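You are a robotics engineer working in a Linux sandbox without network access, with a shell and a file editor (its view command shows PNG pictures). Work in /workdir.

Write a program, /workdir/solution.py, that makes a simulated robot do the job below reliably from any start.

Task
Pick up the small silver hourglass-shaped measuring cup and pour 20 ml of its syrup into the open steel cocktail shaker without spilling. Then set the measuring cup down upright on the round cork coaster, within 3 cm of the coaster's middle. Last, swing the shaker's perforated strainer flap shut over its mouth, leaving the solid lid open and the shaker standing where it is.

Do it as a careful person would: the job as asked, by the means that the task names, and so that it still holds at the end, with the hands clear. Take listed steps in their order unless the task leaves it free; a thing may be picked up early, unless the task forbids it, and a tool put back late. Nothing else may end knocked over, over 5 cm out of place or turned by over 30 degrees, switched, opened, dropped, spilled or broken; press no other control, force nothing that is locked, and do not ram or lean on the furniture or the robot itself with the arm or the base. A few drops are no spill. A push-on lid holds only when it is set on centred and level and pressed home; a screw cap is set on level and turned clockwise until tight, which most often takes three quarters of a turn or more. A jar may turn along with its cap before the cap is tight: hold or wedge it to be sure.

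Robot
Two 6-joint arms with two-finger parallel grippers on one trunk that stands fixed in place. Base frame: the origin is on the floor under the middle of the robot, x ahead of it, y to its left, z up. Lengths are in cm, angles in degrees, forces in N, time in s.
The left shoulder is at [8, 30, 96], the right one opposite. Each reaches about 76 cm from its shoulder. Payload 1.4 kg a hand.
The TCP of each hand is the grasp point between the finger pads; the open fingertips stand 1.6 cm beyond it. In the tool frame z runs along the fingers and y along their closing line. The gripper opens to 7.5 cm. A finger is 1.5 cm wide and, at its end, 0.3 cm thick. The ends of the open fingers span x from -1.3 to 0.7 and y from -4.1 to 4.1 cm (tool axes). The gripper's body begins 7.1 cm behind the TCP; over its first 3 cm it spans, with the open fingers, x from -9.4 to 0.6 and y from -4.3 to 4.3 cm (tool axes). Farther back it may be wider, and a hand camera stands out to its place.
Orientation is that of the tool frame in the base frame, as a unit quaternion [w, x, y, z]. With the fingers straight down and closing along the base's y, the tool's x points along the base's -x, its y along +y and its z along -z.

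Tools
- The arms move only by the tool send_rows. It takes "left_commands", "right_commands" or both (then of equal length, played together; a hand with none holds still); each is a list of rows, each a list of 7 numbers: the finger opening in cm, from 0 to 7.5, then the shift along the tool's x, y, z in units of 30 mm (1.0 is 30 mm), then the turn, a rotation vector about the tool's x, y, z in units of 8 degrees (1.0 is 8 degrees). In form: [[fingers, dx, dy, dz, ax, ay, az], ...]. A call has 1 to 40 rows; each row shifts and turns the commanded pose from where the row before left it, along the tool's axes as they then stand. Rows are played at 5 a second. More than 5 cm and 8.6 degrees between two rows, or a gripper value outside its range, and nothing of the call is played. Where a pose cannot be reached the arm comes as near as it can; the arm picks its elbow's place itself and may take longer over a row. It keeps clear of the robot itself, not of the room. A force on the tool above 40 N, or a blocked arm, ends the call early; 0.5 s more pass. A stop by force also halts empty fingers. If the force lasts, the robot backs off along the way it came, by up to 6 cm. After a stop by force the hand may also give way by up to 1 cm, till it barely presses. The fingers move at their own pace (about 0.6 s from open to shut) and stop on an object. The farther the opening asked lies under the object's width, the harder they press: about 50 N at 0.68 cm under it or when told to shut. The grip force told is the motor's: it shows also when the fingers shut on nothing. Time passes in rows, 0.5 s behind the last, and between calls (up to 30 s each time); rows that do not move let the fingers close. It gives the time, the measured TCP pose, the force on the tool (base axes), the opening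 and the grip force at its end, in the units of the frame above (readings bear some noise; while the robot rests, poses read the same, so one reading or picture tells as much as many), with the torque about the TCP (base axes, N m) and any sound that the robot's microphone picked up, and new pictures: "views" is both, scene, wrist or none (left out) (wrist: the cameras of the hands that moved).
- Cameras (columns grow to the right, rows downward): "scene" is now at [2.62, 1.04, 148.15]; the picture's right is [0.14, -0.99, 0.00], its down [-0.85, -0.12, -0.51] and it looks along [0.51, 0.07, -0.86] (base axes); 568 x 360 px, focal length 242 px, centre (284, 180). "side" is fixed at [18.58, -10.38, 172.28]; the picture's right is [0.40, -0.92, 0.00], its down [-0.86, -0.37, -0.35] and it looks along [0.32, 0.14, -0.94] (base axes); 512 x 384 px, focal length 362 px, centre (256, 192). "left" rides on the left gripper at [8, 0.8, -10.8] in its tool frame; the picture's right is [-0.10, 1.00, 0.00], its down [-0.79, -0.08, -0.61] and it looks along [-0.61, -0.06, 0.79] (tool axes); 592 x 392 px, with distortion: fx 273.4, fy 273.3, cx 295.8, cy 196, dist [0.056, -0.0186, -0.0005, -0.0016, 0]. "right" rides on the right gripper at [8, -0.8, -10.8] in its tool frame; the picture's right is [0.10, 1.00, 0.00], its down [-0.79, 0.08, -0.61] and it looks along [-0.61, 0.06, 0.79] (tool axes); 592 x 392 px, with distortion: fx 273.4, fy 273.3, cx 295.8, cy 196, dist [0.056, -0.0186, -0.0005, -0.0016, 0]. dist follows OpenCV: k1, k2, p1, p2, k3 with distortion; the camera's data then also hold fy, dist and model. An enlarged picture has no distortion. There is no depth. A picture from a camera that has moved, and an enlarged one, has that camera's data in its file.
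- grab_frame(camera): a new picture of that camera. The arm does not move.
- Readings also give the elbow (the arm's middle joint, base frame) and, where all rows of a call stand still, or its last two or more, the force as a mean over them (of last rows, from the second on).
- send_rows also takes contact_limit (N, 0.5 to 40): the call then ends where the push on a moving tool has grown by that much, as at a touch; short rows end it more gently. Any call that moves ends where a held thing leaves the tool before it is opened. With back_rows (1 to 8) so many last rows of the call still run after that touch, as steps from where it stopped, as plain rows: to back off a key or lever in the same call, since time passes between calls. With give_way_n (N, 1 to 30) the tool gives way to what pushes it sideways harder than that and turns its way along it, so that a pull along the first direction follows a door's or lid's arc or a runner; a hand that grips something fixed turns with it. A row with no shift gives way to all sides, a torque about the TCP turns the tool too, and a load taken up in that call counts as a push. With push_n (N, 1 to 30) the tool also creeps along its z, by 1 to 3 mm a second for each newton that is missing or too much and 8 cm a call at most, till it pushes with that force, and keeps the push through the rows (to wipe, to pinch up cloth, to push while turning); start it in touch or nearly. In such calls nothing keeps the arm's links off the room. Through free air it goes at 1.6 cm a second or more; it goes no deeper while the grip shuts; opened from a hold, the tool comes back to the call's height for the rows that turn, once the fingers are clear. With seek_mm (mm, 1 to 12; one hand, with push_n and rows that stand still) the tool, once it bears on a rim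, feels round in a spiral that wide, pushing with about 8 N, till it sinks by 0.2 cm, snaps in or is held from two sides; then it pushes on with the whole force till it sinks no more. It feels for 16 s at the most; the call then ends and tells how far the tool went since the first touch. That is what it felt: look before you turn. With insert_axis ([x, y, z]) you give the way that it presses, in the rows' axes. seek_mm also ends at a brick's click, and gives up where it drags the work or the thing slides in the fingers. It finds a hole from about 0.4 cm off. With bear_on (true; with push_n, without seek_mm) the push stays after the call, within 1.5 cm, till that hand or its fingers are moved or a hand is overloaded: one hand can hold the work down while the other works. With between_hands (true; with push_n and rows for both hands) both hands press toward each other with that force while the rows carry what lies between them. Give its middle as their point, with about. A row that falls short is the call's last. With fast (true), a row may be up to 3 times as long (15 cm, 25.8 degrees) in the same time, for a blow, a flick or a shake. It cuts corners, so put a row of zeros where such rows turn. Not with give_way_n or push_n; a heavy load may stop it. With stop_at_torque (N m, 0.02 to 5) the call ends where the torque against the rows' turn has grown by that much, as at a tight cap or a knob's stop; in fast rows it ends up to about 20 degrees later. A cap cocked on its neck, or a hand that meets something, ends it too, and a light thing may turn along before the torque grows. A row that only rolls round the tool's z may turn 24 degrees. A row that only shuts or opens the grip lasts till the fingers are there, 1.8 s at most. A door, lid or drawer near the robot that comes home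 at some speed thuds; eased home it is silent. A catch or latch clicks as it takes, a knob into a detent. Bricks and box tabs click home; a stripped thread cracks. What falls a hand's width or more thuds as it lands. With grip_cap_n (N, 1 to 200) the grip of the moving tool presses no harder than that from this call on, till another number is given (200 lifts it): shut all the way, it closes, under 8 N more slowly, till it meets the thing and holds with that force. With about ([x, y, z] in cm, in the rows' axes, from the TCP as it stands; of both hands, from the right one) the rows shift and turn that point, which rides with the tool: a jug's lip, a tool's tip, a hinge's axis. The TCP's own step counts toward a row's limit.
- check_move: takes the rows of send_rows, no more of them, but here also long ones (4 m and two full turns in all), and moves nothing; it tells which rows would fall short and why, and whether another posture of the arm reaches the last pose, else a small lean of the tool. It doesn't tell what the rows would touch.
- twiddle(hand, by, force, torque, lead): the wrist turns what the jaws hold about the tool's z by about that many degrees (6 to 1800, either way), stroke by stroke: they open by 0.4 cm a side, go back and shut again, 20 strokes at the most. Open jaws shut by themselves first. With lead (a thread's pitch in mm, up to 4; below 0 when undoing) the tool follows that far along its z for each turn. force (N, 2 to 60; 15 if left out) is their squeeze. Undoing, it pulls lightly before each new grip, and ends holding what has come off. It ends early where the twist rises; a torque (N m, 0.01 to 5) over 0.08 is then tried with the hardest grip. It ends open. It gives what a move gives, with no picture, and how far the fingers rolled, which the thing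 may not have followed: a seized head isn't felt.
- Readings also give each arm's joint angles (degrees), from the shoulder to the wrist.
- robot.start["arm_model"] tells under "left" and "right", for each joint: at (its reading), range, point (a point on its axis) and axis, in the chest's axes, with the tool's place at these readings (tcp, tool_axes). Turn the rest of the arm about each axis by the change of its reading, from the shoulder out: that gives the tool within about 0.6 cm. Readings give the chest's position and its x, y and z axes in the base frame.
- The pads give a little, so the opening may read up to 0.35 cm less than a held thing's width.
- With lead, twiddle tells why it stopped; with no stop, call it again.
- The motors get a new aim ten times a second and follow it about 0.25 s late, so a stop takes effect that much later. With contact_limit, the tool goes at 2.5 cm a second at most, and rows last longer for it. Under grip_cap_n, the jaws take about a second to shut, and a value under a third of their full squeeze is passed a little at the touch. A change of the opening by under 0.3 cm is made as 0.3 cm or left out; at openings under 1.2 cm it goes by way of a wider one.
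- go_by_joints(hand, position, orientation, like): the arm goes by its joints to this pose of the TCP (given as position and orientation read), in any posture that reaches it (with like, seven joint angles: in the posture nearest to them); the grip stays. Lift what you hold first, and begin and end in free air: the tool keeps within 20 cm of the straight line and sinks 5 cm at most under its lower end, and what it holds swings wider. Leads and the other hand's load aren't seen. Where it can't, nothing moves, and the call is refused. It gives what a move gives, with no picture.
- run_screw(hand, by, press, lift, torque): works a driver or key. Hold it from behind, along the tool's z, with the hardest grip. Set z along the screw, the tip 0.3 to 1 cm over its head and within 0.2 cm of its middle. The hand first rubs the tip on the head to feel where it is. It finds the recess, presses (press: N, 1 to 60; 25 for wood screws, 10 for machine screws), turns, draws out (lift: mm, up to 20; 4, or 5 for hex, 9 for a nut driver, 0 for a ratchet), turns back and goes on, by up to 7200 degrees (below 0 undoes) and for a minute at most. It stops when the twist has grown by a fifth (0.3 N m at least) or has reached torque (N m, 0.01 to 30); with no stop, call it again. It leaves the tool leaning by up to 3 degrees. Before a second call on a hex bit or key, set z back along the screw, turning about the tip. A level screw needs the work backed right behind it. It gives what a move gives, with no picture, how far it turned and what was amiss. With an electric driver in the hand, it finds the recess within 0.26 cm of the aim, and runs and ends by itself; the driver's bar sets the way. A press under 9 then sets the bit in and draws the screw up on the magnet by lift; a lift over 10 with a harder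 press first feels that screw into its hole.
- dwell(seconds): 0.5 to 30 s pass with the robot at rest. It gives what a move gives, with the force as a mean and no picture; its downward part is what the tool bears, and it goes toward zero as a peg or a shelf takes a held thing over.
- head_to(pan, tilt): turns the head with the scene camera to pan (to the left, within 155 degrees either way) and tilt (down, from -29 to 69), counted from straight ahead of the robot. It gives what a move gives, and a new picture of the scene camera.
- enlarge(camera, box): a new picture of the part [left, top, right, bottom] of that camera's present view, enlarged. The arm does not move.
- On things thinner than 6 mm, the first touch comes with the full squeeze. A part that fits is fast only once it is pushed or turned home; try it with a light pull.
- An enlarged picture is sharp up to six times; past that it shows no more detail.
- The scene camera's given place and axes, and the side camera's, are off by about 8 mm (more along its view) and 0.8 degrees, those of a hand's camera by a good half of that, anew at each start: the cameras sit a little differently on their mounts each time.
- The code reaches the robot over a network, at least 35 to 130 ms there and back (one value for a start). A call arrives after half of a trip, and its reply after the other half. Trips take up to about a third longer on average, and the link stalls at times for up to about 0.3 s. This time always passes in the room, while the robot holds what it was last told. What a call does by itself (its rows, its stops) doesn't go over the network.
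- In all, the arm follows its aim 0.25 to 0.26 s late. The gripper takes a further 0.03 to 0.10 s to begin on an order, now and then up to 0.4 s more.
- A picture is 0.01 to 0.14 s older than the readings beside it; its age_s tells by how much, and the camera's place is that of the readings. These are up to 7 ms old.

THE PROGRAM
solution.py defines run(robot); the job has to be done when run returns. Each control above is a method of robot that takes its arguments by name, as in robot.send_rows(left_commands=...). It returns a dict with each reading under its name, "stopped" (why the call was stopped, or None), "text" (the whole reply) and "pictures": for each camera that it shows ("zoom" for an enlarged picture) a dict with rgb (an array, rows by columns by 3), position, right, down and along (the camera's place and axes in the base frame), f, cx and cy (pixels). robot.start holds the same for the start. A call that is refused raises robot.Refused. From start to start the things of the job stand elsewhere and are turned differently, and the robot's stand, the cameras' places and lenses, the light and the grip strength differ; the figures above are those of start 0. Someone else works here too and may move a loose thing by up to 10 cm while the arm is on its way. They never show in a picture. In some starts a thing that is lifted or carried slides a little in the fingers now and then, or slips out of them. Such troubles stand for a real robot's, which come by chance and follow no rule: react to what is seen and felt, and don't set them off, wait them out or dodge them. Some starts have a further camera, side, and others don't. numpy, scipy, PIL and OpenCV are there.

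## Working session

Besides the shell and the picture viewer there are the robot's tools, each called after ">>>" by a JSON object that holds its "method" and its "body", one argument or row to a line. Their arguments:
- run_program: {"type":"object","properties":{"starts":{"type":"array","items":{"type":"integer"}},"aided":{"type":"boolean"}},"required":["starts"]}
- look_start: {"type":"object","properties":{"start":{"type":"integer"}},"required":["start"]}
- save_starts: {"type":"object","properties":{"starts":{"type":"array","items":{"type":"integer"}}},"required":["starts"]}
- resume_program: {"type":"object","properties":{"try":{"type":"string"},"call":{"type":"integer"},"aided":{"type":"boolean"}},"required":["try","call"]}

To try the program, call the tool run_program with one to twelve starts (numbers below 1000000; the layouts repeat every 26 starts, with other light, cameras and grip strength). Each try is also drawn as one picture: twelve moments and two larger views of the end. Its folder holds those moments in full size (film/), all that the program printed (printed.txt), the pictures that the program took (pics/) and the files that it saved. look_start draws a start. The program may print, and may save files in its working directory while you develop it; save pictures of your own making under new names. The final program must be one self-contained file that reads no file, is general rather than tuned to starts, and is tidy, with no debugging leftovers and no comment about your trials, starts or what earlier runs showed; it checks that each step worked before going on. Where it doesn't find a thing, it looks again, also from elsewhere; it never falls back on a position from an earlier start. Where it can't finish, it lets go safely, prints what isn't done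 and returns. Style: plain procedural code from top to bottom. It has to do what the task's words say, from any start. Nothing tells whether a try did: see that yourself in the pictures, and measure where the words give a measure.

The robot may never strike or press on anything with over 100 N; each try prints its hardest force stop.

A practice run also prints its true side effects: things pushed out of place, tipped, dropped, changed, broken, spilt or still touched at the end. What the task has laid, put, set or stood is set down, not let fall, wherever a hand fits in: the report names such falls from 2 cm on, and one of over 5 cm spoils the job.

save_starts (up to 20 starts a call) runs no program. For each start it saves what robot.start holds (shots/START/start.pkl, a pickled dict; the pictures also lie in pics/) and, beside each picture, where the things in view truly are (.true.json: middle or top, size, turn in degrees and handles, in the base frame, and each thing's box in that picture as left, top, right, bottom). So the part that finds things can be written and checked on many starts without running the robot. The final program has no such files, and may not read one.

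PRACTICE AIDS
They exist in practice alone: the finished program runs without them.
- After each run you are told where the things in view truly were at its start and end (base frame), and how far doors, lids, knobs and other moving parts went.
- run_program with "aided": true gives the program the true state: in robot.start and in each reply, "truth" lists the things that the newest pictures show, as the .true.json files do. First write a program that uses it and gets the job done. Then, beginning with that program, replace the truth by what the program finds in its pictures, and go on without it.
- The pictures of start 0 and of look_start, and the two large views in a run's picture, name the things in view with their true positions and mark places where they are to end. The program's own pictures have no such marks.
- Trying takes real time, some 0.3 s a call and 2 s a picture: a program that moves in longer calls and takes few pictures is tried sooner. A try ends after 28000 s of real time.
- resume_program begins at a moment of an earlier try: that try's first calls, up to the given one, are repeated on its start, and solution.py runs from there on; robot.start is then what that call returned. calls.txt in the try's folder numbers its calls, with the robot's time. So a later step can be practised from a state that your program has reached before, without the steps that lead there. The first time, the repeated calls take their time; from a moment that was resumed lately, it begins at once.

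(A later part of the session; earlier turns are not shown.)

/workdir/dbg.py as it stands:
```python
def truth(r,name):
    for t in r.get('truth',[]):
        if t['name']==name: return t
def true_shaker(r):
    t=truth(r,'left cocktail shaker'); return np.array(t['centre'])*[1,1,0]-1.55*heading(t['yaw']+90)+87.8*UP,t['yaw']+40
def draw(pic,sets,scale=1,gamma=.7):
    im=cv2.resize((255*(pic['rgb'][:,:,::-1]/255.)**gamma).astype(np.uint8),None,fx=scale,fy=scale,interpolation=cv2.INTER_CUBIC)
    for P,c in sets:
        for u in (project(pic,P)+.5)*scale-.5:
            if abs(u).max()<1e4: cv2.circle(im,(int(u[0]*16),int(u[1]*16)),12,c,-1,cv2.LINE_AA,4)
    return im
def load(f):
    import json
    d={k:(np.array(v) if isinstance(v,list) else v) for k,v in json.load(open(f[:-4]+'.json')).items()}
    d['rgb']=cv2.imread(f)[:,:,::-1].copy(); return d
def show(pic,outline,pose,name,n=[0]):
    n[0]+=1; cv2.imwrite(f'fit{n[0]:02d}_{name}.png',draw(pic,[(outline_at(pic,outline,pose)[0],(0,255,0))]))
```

```bash
cd /workdir; ls; wc -l parts/*.py; cat final.sh build.sh
```

```text
__pycache__
build.sh
cal_ref.txt
dbg.py
dev.py
e.py
e10.py
e11.py
e12.py
e13.py
e14.py
e15.py
e9.py
ecommon.py
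ed.py
em.pkl
exp_common.py
final.sh
layouts.py
lib0.py
log.py
lv.py
mont.py
o1.txt
o2.txt
o3.txt
o4.txt
parts
parts_v1
parts_v2
parts_v3
parts_v4
pics
plan_test.py
pt2.py
q1.pkl
q2.pkl
runs
scenes.pkl
shaker.json
shfit.py
shots
sights.pkl
sm.py
solution.py
start0
summ.py
t1.py
t10.py
t11.py
t12.py
t13.py
t14.py
t15.py
t16.py
t17.py
t18.py
t19.py
t2.py
t20.py
t21.py
t22.py
t23.py
t24.py
t25.py
t26.py
t27.py
t28.py
t29.py
t3.py
t30-r.py
t30.py
t31.py
t32.py
t33.py
t34.py
t35.py
t36.py
t37.py
t38.py
t39.py
t4.py
t40.py
t41.py
t42.py
t43.py
t44.py
t45.py
t46.py
t47.py
t48.py
t49.py
t5.py
t50.py
t51.py
t52.py
t53.py
t54.py
t55.py
t56.py
t57.py
t58.py
t59.py
t6.py
t60.py
t61.py
t62.py
t63.py
t64.py
t65.py
t66.py
t67.py
t68.py
t69.py
t7.py
t70.py
t71.py
t72.py
t8.py
tab.py
v
vis.py
x1.py
x2.py
x3.py
x4.py
x5.py
x6.py
   89 parts/00_head.py
   81 parts/10_geometry.py
  316 parts/20_vision.py
  123 parts/30_arm.py
  129 parts/40_model.py
  263 parts/50_survey.py
  240 parts/60_plan.py
  378 parts/70_job.py
 1619 total
#!/bin/bash
# clean build: parts without logging
cd /workdir; cat parts/*.py | grep -v '^ *LOG(' | grep -v '^ *global DBG' > solution.py; python3 -m py_compile solution.py; grep -n "LOG\|DBG" solution.py; wc -l solution.py
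#!/bin/bash
# dev build: parts + (optional experiment files) + logging
cd /workdir; cat parts/*.py dbg.py "$@" log.py > solution.py; python3 -m py_compile solution.py && python3 -m pyflakes solution.py 2>/dev/null
```

```bash
cd /workdir; cat parts/00_head.py parts/70_job.py
```

```text
"""Pour 20 ml from the measuring cup into the shaker, set the cup on the coaster, shut the strainer flap.

Lengths are in cm and angles in degrees. Poses are pairs (position, axes).
"""
from functools import partial

import cv2
import numpy as np
from scipy.ndimage import grey_erosion, map_coordinates, minimum_filter
from scipy.spatial.transform import Rotation

FORWARD, LEFT, UP = np.eye(3)
ORIGIN = np.zeros(3), np.eye(3)
SIDE = {"left": 1, "right": -1}
OTHER = {"left": "right", "right": "left"}
DOSE = 20.0

# The measuring cup: outer radius over height.
CUP_Z = [0.0, 3.35, 3.55, 8.8]
CUP_R = [1.86, 0.885, 0.885, 2.17]
CUP_HEIGHT = CUP_Z[-1]
# Two ways to hold it: the TCP in the cup's frame, the fingers' pitch and their opening on it. By the rim it can be taken
# anywhere. Round the waist it can't slide out, but the hand's camera then has to hang past the worktop's edge.
RIM = (0.4, 0.0, 5.9), 30.0, 4.05
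WAIST = (0.2, 0.0, 2.5), 20.0, 2.65
GRIP_FORCE = 25
LOST_WIDTH = 1.2
# The hand's way from a standing cup, as (back, up); the yaws that it may have there; the heights at which it may carry.
STAND_OFF = (0, 2.5), (4.5, 3.0), (9.0, 5.0)
YAWS = np.arange(-120, 121, 10)
LIFTS = np.arange(2.2, 28, 5)
CARRY_STEPS = np.array(list(np.ndindex(3, 3, 3, 3))) - 1
CARRY_EFFORT = 0.15 * np.linalg.norm(CARRY_STEPS * [1, 1, 1, 0.5], axis=1)
# The syrup in ml at levels in the cup, and how much of it the cup keeps at tilts.
LEVELS = [3.7, 4.5, 5.0, 5.5, 6.0, 6.5, 7.0, 7.5, 8.0, 8.5]
VOLUMES = [0.0, 2.3, 4.2, 6.6, 9.5, 12.9, 16.8, 21.4, 26.6, 32.5]
KEPT = [0.0, 1.2, 5.0, 9.7, 16.8]
KEPT_TILTS = [84, 76, 69, 60, 45]
POUR_TILTS = np.array([0.0, 18, 30, 42, 54, 66, 78])

# The shaker. Azimuths count from the strainer's hinge.
SHAKER_RADIUS = 3.4
SHAKER_HEIGHT = 15.8
HINGE_RADIUS = 4.2
HANDLE_AZIMUTH = 50.0
LID_AZIMUTH = 100.0
FLAP_OPEN = 102.0
# A flap's radius, its disc's and its tab's offset from the hinge, the tab's half width and where it begins.
STRAINER_SHAPE = 3.14, -0.24, 0.18, 0.8, 8.0
LID_SHAPE = 3.45, 0.17, 0.45, 1.03, 7.6
# The handle's blocks: outer radius, half width, lower and upper end.
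HANDLE_BLOCKS = (6.55, 2.0, -SHAKER_HEIGHT, -6.05), (6.05, 1.65, -6.05, -1.1)
# Where a fingertip may push the strainer: the distance from the hinge, the offset along it, and a cost for the risk of missing.
PUSH_SPOTS = np.array([(4.2, 0, 0), (5.8, 0, 0.02), (4.4, -1.6, 0.03), (4.4, 1.6, 0.03), (7.2, 0, 0.08),
                       (8.3, 0, 0.15), (8.6, -0.35, 0.3), (8.6, 0.35, 0.3)])

COASTER_RADIUS = 5.0
COASTER_HEIGHT = 0.6
TOP_HALF = (27.0, 23.0)
TOP_HEIGHT = 72.0
# For each thing: its origin's height over the top, the height and radius of a ball round it, and the least quality of a fit
# from afar and from close by.
THINGS = {"shaker": (SHAKER_HEIGHT, -3.0, 14.5, 0.4, 0.27), "cup": (0.0, 4.4, 7.0, 0.5, 0.42),
          "coaster": (COASTER_HEIGHT, 0.0, 7.5, 0.55, 0.5), "glass": (0.0, 3.0, 6.5, 0.53, 0.5)}
MOVED = 2.0

# The arms.
UPPER_ARM = 26.4
FOREARM = 25.23
LINK = 7.38
WRIST_TO_TCP = np.array([4.34, 0.0, 16.7])
ARM_RADIUS = 4.5
# The errors of the joints' readings go together so that they turn the tool but hardly shift it. These are the left arm's,
# for each degree by which its parked tool is turned about x, y and z.
ERROR_PATTERN = np.array([(-0.46, -0.25, 0.24, -0.49, -0.9, -0.19), (0.03, 0.5, -0.81, 1.24, -0.35, 0.14),
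                          (-0.15, -0.36, 0.44, -0.67, -0.27, -1.19)])
FINGER_EDGES = [
    (0.84, -3.97, 0.78, 0.82, -4.37, -1.37), (0.85, -4.44, -1.67, 0.86, -6.0, -5.42),
    (0.93, -5.88, -6.37, 0.91, -4.28, -6.35), (0.75, -3.66, 0.27, 0.84, -3.99, -5.72),
    (-1.99, -3.87, 0.23, -5.23, -3.93, -4.24), (0.56, -6.01, -6.41, -1.24, -6.02, -6.4),
    (0.11, -2.99, -7.17, 0.1, -0.29, -7.15), (0.85, 3.95, 0.78, 0.81, 4.38, -1.37),
    (0.83, 4.47, -1.65, 0.8, 6.04, -5.4), (0.81, 0.78, -6.51, 0.81, 4.07, -6.49),
    (0.77, 3.64, 0.27, 0.84, 3.99, -5.72), (-2.19, 3.83, 0.12, -4.31, 3.91, -2.86)]


class Trouble(Exception):
    """A step has not worked."""


# ---------------------------------------------------------------- the steps of the job


def travel(robot, arm, scene, goal):
    rating, route = plan_route(arm, scene, goal)
    LOG("route", rating, len(route), goal)
    if rating < -0.1:
        raise Trouble(f"the {arm['hand']} hand has no clear way")
    arm["lead"], arm["way_back"] = ORIGIN, []
    move(robot, arm, route, step=3.0 if arm["cup"] is None else 2.0)
    if arm["adrift"]:
        regain_aim(robot, arm)


def park(robot, arm, scene):
    goal = parked(arm["hand"])
    if np.linalg.norm(arm["pose"][0] - goal[0]) > 3:
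        travel(robot, arm, scene, goal)


def find_things(robot, arms, scene):
    """Find the things with the head's camera and, where that fails, from the parked hands. The glass may be lacking."""
    found = look_over(robot, scene, THINGS)
    missing = {name for name in THINGS if name not in (scene if name == "glass" else found)}
    for take in [partial(head_picture, robot, scene)] + [partial(hand_picture, robot, arm) for arm in arms.values()]:
        if missing:
            afresh = {key: value for key, value in scene.items() if key not in missing}
            missing -= set(survey(take, afresh, [name for name in THINGS if name in missing]))
            scene.update(afresh)
    if missing - {"glass"}:
        raise Trouble(f"can't find the {' or the '.join(missing)}")


def undisturbed(robot, arm, scene, names):
    """Check that nobody has moved the things. Gives the names of those that the head's camera sees."""
    found = look_over(robot, dict(scene), names, arm)
    for name, distance in found.items():
        if distance > MOVED:
            raise Trouble(f"the {name} has been moved")
    return found


def confirm(robot, arm, scene, name):
    """On arriving before a thing: see that all stands as planned, and take its exact place from the hand."""
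    seen_from_above = name in undisturbed(robot, arm, scene, standing(scene))
    if not (sight(robot, arm, scene, name, 4.0) or seen_from_above and sight(robot, arm, scene, name, 7.0)):
        raise Trouble(f"the hand's camera doesn't find the {name}")


def watch_shaker(robot, arm, scene):
    """Close to the shaker: see that it is still there, with whichever camera has it in view."""
    seen_from_above = undisturbed(robot, arm, scene, ["shaker"])
    if not (sight(robot, arm, scene, "shaker", 2.0) or seen_from_above) and should_show(arm, scene, "shaker"):
        raise Trouble("the shaker has gone from before the hand")


def pick_up(robot, arm, scene, way, yaw):
    def at_cup(*offset):
        return beside(scene["cup"], wanted_grip(way), yaw, *offset)

    set_fingers(robot, arm, 7.5)
    travel(robot, arm, scene, at_cup(*STAND_OFF[-1]))
    confirm(robot, arm, scene, "cup")
    for k in 1, 0:
        arm["way_back"] = [at_cup(*offset) for offset in STAND_OFF[k:]]
        go_to(robot, arm, at_cup(*STAND_OFF[k]), within=0.35, angle=1.5)
        if not sight(robot, arm, scene, "cup", 1.5):
            raise Trouble("the cup has gone from before the fingers")
    go_to(robot, arm, at_cup(), 0.8, within=0.2, angle=1.2)
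    set_fingers(robot, arm, 0.0, 8, grip_cap_n=GRIP_FORCE)
    if abs(arm["width"] - way[2]) > 0.5:
        set_fingers(robot, arm, 7.5)
        raise Trouble("the fingers haven't closed on the cup as they should")
    lifted, cup = at_cup(0, LIFTS[0]), scene.pop("cup")
    arm.update(cup=compose(inverse(arm["pose"]), cup), way=way, held_width=arm["width"], lean=cup[1][:, 2] @ turn(yaw * UP),
               most_lean=7, way_back=[])
    go_to(robot, arm, lifted, 0.8, within=0.4, angle=1.5)
    check_grip(robot, arm)


def upright(arm, place, yaw):
    """The pose of a cup that stands at a place, in the terms of this hand's readings."""
    return place, leaning_to(turn(yaw * UP) @ arm["lean"])


def standing_grip(arm):
    """The grip on the cup. If it has swung in the fingers, it may lean a little to keep the hand's camera up."""
    grip = grip_of(arm["cup"])
    short = np.clip(arm["way"][1] - 3 - (angle_between(grip[1][:, 2], UP) - 90), 0, arm["most_lean"])
    return compose((np.zeros(3), turn(short * LEFT)), grip)


def holding_over(arm, place, yaw, lift):
    return beside(upright(arm, place, yaw), standing_grip(arm), yaw, 0, lift)


def set_down(robot, arm, scene, place, yaw):
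    """Lower the cup, which is held over a place, till it stands; let go and draw back."""
    go_to(robot, arm, holding_over(arm, place, yaw, LIFTS[0] - 0.4), within=0.4)
    press_down(robot, arm, holding_over(arm, place, yaw, 0)[0][2])
    scene["cup"], grip = upright(arm, compose(arm["pose"], arm["cup"])[0], yaw), standing_grip(arm)
    arm.update(cup=None, way_back=[beside(scene["cup"], grip, yaw, *offset) for offset in STAND_OFF])
    set_fingers(robot, arm, 7.5)
    back_out(robot, arm)
    park(robot, arm, scene)


def back_out(robot, arm):
    way_back, arm["way_back"] = arm["way_back"], []
    if way_back:
        move(robot, arm, way_back, 1.2, 4.0)


def stand_at(robot, arm, scene, place):
    """Bring the cup to a place by any clear way, and leave it there."""
    rating, yaw = plan_stand(arm["hand"], scene, place, standing_grip(arm))
    if rating < -0.1:
        raise Trouble("the place for the cup is out of reach")
    travel(robot, arm, scene, holding_over(arm, place, yaw, 7))
    check_grip(robot, arm)
    if stand_ratings(arm["hand"], scene, place, standing_grip(arm))[YAWS == yaw] < min(rating, 0) - 0.1:
        raise Trouble("the cup has swung in the fingers")
    undisturbed(robot, arm, scene, standing(scene))
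    set_down(robot, arm, scene, place, yaw)


def shift_cup(robot, arms, scene, goal):
    """Move the standing cup to another place. Held by its rim, it goes low over the top, so that it can't fall far."""
    plans = {hand: plan_carry(hand, scene, scene["cup"][0], goal) for hand in SIDE}
    hand = min(plans, key=lambda hand: plans[hand][0])
    (cost, stops), arm, offset = plans[hand], arms[hand], scene["offset"]
    LOG("carry", hand, cost, len(stops), max(stop[1] for stop in stops), stops[0][2], stops[-1][2])
    if cost > 40:
        raise Trouble("there is no clear way for the cup")
    pick_up(robot, arm, scene, RIM, stops[0][2])
    for k, (place, lift, yaw) in enumerate(stops[1:], 2):
        place = place + scene["offset"] - offset
        go_to(robot, arm, holding_over(arm, place, yaw, lift), 1.0, within=0.6, angle=2.0)
        check_grip(robot, arm)
        if grip_of(arm["cup"])[0][2] > RIM[0][2] + 1.0 and k < len(stops):
            raise Trouble("the cup slides in the fingers")
        if k % 3 == (len(stops) - 2) % 3:
            undisturbed(robot, arm, scene, standing(scene))
    set_down(robot, arm, scene, place, yaw)
    find_things(robot, arms, scene)


def cup_content(robot, scene, most):
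    """The syrup in the standing cup, in ml and no more than given, as the head's camera sees it; None if it doesn't show."""
    volumes, cup = [], scene["cup"]
    for _ in range(3):
        pic = head_picture(robot, scene, round_about("cup", cup[0]))
        cup, quality = locate(pic, cup_outline, cup, 0.5, 0.5, [0.5, 0.5, 0.01])
        level, strength = syrup_level(pic, cup, np.interp(most, VOLUMES, LEVELS))
        LOG("level", level, strength, quality, pic, cup_outline, cup)
        if quality > 0.4 and strength > 0.2:
            volumes.append(np.interp(level, LEVELS, VOLUMES))
    return np.median(volumes) if volumes else None


def tipped(arm, scene, plan, tilt):
    yaw, side, heights = plan
    return pouring(scene["shaker"], grip_of(arm["cup"]), yaw, side, tilt, np.interp(tilt, POUR_TILTS, heights))


def pour(robot, arm, scene, tilt):
    """Tip the cup over the shaker's mouth up to a tilt against the shaker's axis, as the first and fullest views give it."""
    plan = plan_pour(arm["hand"], scene, grip_of(arm["cup"]))[1]
    target = placed(scene["shaker"], shaker_outline(np.array([0, 0, 50.0]))[0][::6])
    travel(robot, arm, scene, plan_view(arm, scene, target, [0], tipped(arm, scene, plan, 0)))
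    check_grip(robot, arm)
    confirm(robot, arm, scene, "shaker")
    rating, plan = plan_pour(arm["hand"], scene, grip_of(arm["cup"]))
    LOG("pour", rating, np.hstack(plan))
    if rating < -0.15:
        raise Trouble("the shaker is out of reach")
    travel(robot, arm, scene, tipped(arm, scene, plan, 0))
    check_grip(robot, arm)
    if grip_of(arm["cup"])[0][0] < WAIST[0][0] - 0.7:
        raise Trouble("the cup slides toward the fingertips")
    now, uprights = 0, [scene["shaker"][1][:, 2]]
    for stop, angle in (POUR_TILTS[1], 4.0), (40, 1.5), (tilt - 8, 1.5), (tilt - 1.5, 1.2):
        arm["way_back"] = [tipped(arm, scene, plan, t) for t in np.linspace(now, 0, 6)]
        move(robot, arm, [tipped(arm, scene, plan, t) for t in np.linspace(now, stop, 5)[1:]], 0.8, angle)
        now = stop
        check_grip(robot, arm)
        watch_shaker(robot, arm, scene)
        uprights.append(scene["shaker"][1][:, 2])
        scene["shaker"] = stood_along(scene["shaker"], np.mean(uprights[:3], 0))
        go_to(robot, arm, tipped(arm, scene, plan, now), within=0.5, angle=1.5)
        LOG("tilt", now, angle_between(compose(arm["pose"], arm["cup"])[1][:, 2], scene["shaker"][1][:, 2]))
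    go_to(robot, arm, tipped(arm, scene, plan, tilt), within=0.6, angle=0.7)
    play(robot, arm, [arm["aim"]] * 20)
    check_grip(robot, arm)
    LOG("tilt", tilt, angle_between(compose(arm["pose"], arm["cup"])[1][:, 2], scene["shaker"][1][:, 2]))
    arm["way_back"] = [tipped(arm, scene, plan, t) for t in np.linspace(tilt, 0, 8)[1:]]


def read_opening(robot, scene):
    """Measure the strainer's angle with the head's camera."""
    pic = head_picture(robot, scene, ball(scene["shaker"][0] + 2 * UP, 10))
    shaker, _ = locate(pic, outline_of(scene, "shaker"), scene["shaker"], 1.0, 1.0, [1, 1, 2])
    angle, score = strainer_angle(pic, shaker)
    LOG("opening", angle, score, pic, lambda eye: shaker_outline(eye, angle), shaker)
    scene["opening"] = angle


def push_strainer(robot, arms, scene):
    """One stroke of the shut fingers that swings the strainer toward the mouth."""
    plans = {hand: plan_push(hand, scene) for hand in SIDE}
    hand = min(plans, key=lambda hand: plans[hand][0])
    arm = arms[hand]
    set_fingers(robot, arm, 0.0, 6)
    target = placed(scene["shaker"], shaker_outline(np.array([0, 0, 50.0]), scene["opening"])[0][::6])
    travel(robot, arm, scene, plan_view(arm, scene, target, [0, 10, 20], plans[hand][1][0]))
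    confirm(robot, arm, scene, "shaker")
    cost, poses, end = plan_push(hand, scene)
    LOG("push", hand, cost, end, *DBG)
    if cost > 25:
        raise Trouble("the strainer is out of reach")
    poses = [plan_clearing(hand, scene, poses[0]), *poses, plan_clearing(hand, dict(scene, opening=end), poses[-1])]
    stroke = [compose(inverse(scene["shaker"]), pose) for pose in poses]
    travel(robot, arm, scene, poses[0])
    trim(robot, arm, poses[0], 0.4)
    watch_shaker(robot, arm, scene)
    poses = [compose(scene["shaker"], pose) for pose in stroke]
    for k, opening in enumerate([scene["opening"], *np.linspace(scene["opening"], end, len(poses) - 4)], 1):
        arm["way_back"] = poses[:k][::-1]
        go_to(robot, arm, poses[k], 0.8, within=0.35, angle=2.0)
        scene["opening"] = opening
    if end == 0:
        press_down(robot, arm, poses[-3][0][2], 1.2)
    arm["way_back"] = []
    move(robot, arm, poses[-2:], step=0.8)
    park(robot, arm, scene)


def stand_at_edge(robot, arm, scene):
    """Leave the cup, which is held by its waist, near the worktop's edge; it leans no more than it must for that."""
    for most_lean in 7, 11, 15:
        arm["most_lean"] = most_lean
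        options = edge_spots(arm["hand"], scene, standing_grip(arm), scene["coaster"][0])
        if options and options[0][0] < 6:
            break
    stand_at(robot, arm, scene, best_spot(options))


def stand_nearby(robot, arm, scene):
    """Leave the cup, which is held by its rim, as near as may be, at a place from which it can be taken again."""
    def cost(place):
        way = between(arm["pose"], holding_over(arm, place, yaw, LIFTS[0]), 2.0, 9.0)
        way += [beside((place, np.eye(3)), wanted_grip(RIM), yaw, *offset) for offset in ((0, 0), *STAND_OFF)]
        rating = merit(arm["hand"], way, scene, hand_points(7.5, arm["cup"]), (1.2, 5.0), ("cup", "top"))
        return 3 * cost_of(rating.min()) + 0.25 * np.linalg.norm(place - here) + 2 * (not in_the_open(scene, place))

    yaw, foot = azimuth_of(arm["pose"][1][:, 2]), compose(arm["pose"], arm["cup"])[0]
    here = np.r_[foot[:2], scene["top"][0][2]]
    spots = here + grid(span(18, 2), span(18, 2), [0.0])
    on_top = (np.abs(placed(inverse(scene["top"]), spots)[:, :2]) < np.subtract(TOP_HALF, 4)).all(1)
    place = min([*spots[on_top & off_coaster(scene, spots)], scene["coaster"][0]], key=cost)
    LOG("nearby", here, place, cost(place))
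    lift = max(LIFTS[0] + 1.5, foot[2] - place[2])
    if np.linalg.norm(place - here) > 1:
        go_to(robot, arm, holding_over(arm, here, yaw, lift), 0.8, within=0.6)
        move(robot, arm, [holding_over(arm, place, yaw, lift)], 1.0)
    set_down(robot, arm, scene, place, yaw)


def take_by_waist(robot, arms, scene):
    """Pick the cup up with a hand that can pour from it, after moving it near the worktop's edge if need be."""
    grip = wanted_grip(WAIST)
    hand = max(SIDE, key=lambda hand: min(plan_pour(hand, scene, grip)[0], 0.45) + 0.01 * SIDE[hand])
    if plan_stand(hand, scene, scene["cup"][0], grip)[0] < 0.2:
        shift_cup(robot, arms, scene, best_spot(edge_spots(hand, scene, grip, scene["cup"][0])))
    rating, yaw = plan_stand(hand, scene, scene["cup"][0], grip)
    LOG("waist", hand, rating, yaw)
    if rating < -0.1:
        raise Trouble("the cup's waist is out of reach")
    pick_up(robot, arms[hand], scene, WAIST, yaw)
    return arms[hand]


def pour_dose(robot, arms, scene, job):
    """Pour till the cup has lost the dose. Each further pour tips it farther, by what is still missing."""
    for _ in range(4):
        content = cup_content(robot, scene, job["keep"] + 7 if "aim" in job else VOLUMES[-1])
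        LOG("content", content, job)
        if content is None and "aim" not in job:
            shift_cup(robot, arms, scene, best_spot(edge_spots("left", scene, wanted_grip(WAIST), scene["cup"][0])))
            continue
        if content is None or content < job.setdefault("keep", content - DOSE) + 1.5:
            return
        aim = job["aim"] - 0.8 * (content - job["keep"]) if "aim" in job else job["keep"]
        arm = take_by_waist(robot, arms, scene)
        pour(robot, arm, scene, np.interp(aim, KEPT, KEPT_TILTS))
        job["aim"] = aim
        back_out(robot, arm)
        stand_at_edge(robot, arm, scene)
        find_things(robot, arms, scene)
    raise Trouble("the dose isn't reached")


def off_centre(scene):
    return np.linalg.norm((scene["cup"][0] - scene["coaster"][0])[:2])


def leave_cup(robot, arms, scene, job):
    for _ in range(3):
        if off_centre(scene) > job.get("leeway", 2.0):
            shift_cup(robot, arms, scene, scene["coaster"][0])
    if off_centre(scene) > job.setdefault("leeway", 2.6):
        raise Trouble("the cup stands off the coaster's middle")


def shut_strainer(robot, arms, scene, job):
    read_opening(robot, scene)
    for _ in range(3):
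        if scene["opening"] > 3:
            push_strainer(robot, arms, scene)
            read_opening(robot, scene)
    if scene["opening"] > 3:
        raise Trouble("the strainer still stands open")


def check_cup(robot, arms, scene, job):
    look_over(robot, scene, ["coaster", "cup"])
    if off_centre(scene) > job["leeway"]:
        raise Trouble("the cup no longer stands in the coaster's middle")


def recover(robot, arms, scene):
    """After a trouble: back out of any tight place, stand the cup on the worktop, clear the view and forget the hands' sightings."""
    for hand, arm in arms.items():
        scene["mishaps"].append((hand, arm["pose"]))
        if arm["cup"] is not None and arm["width"] < LOST_WIDTH:
            arm.update(cup=None, way_back=arm["way_back"] or [shifted(arm["pose"], 6 * UP)])
        back_out(robot, arm)
        if arm["cup"] is not None:
            look_over(robot, scene, standing(scene), arm)
            (stand_at_edge if arm["way"] == WAIST else stand_nearby)(robot, arm, scene)
        park(robot, arm, scene)
    shift_scene(scene, np.r_[-scene["offset"][:2], TOP_HEIGHT - scene["top"][0][2]])


def get_bearings(robot, arms):
    """Clear the view, find the worktop and the things on it, and set the arms' readings right by them."""
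    for hand, arm in arms.items():
        move(robot, arm, [parked(hand)], step=3.0)
    scene = find_top(robot)
    look_over(robot, scene, THINGS)
    for arm in arms.values():
        calibrate(robot, arm, scene)
    return scene


def run(robot):
    """After a trouble the steps go on from the pouring or, once that is done, from the coaster."""
    arms = {hand: new_arm(robot, hand) for hand in SIDE}
    steps = [(pour_dose, "pouring 20 ml"), (leave_cup, "setting the cup on the coaster"), (shut_strainer, "shutting the strainer"),
             (check_cup, "seeing that the cup is still on the coaster")]
    scene, job, step = None, {}, 0
    for attempts_left in range(15, -1, -1):
        try:
            if scene is None:
                scene = get_bearings(robot, arms)
            else:
                recover(robot, arms, scene)
            if attempts_left < 2:
                break
            find_things(robot, arms, scene)
            for step in range(min(step, 1), len(steps)):
                steps[step][0](robot, arms, scene, job)
            print("Done.")
            return
        except (Trouble, robot.Refused) as trouble:
            print(f"Trouble: {trouble}")
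            LOG("TROUBLE", trouble)
    print("Not done:", ", ".join(text for _, text in steps[step:]))
```

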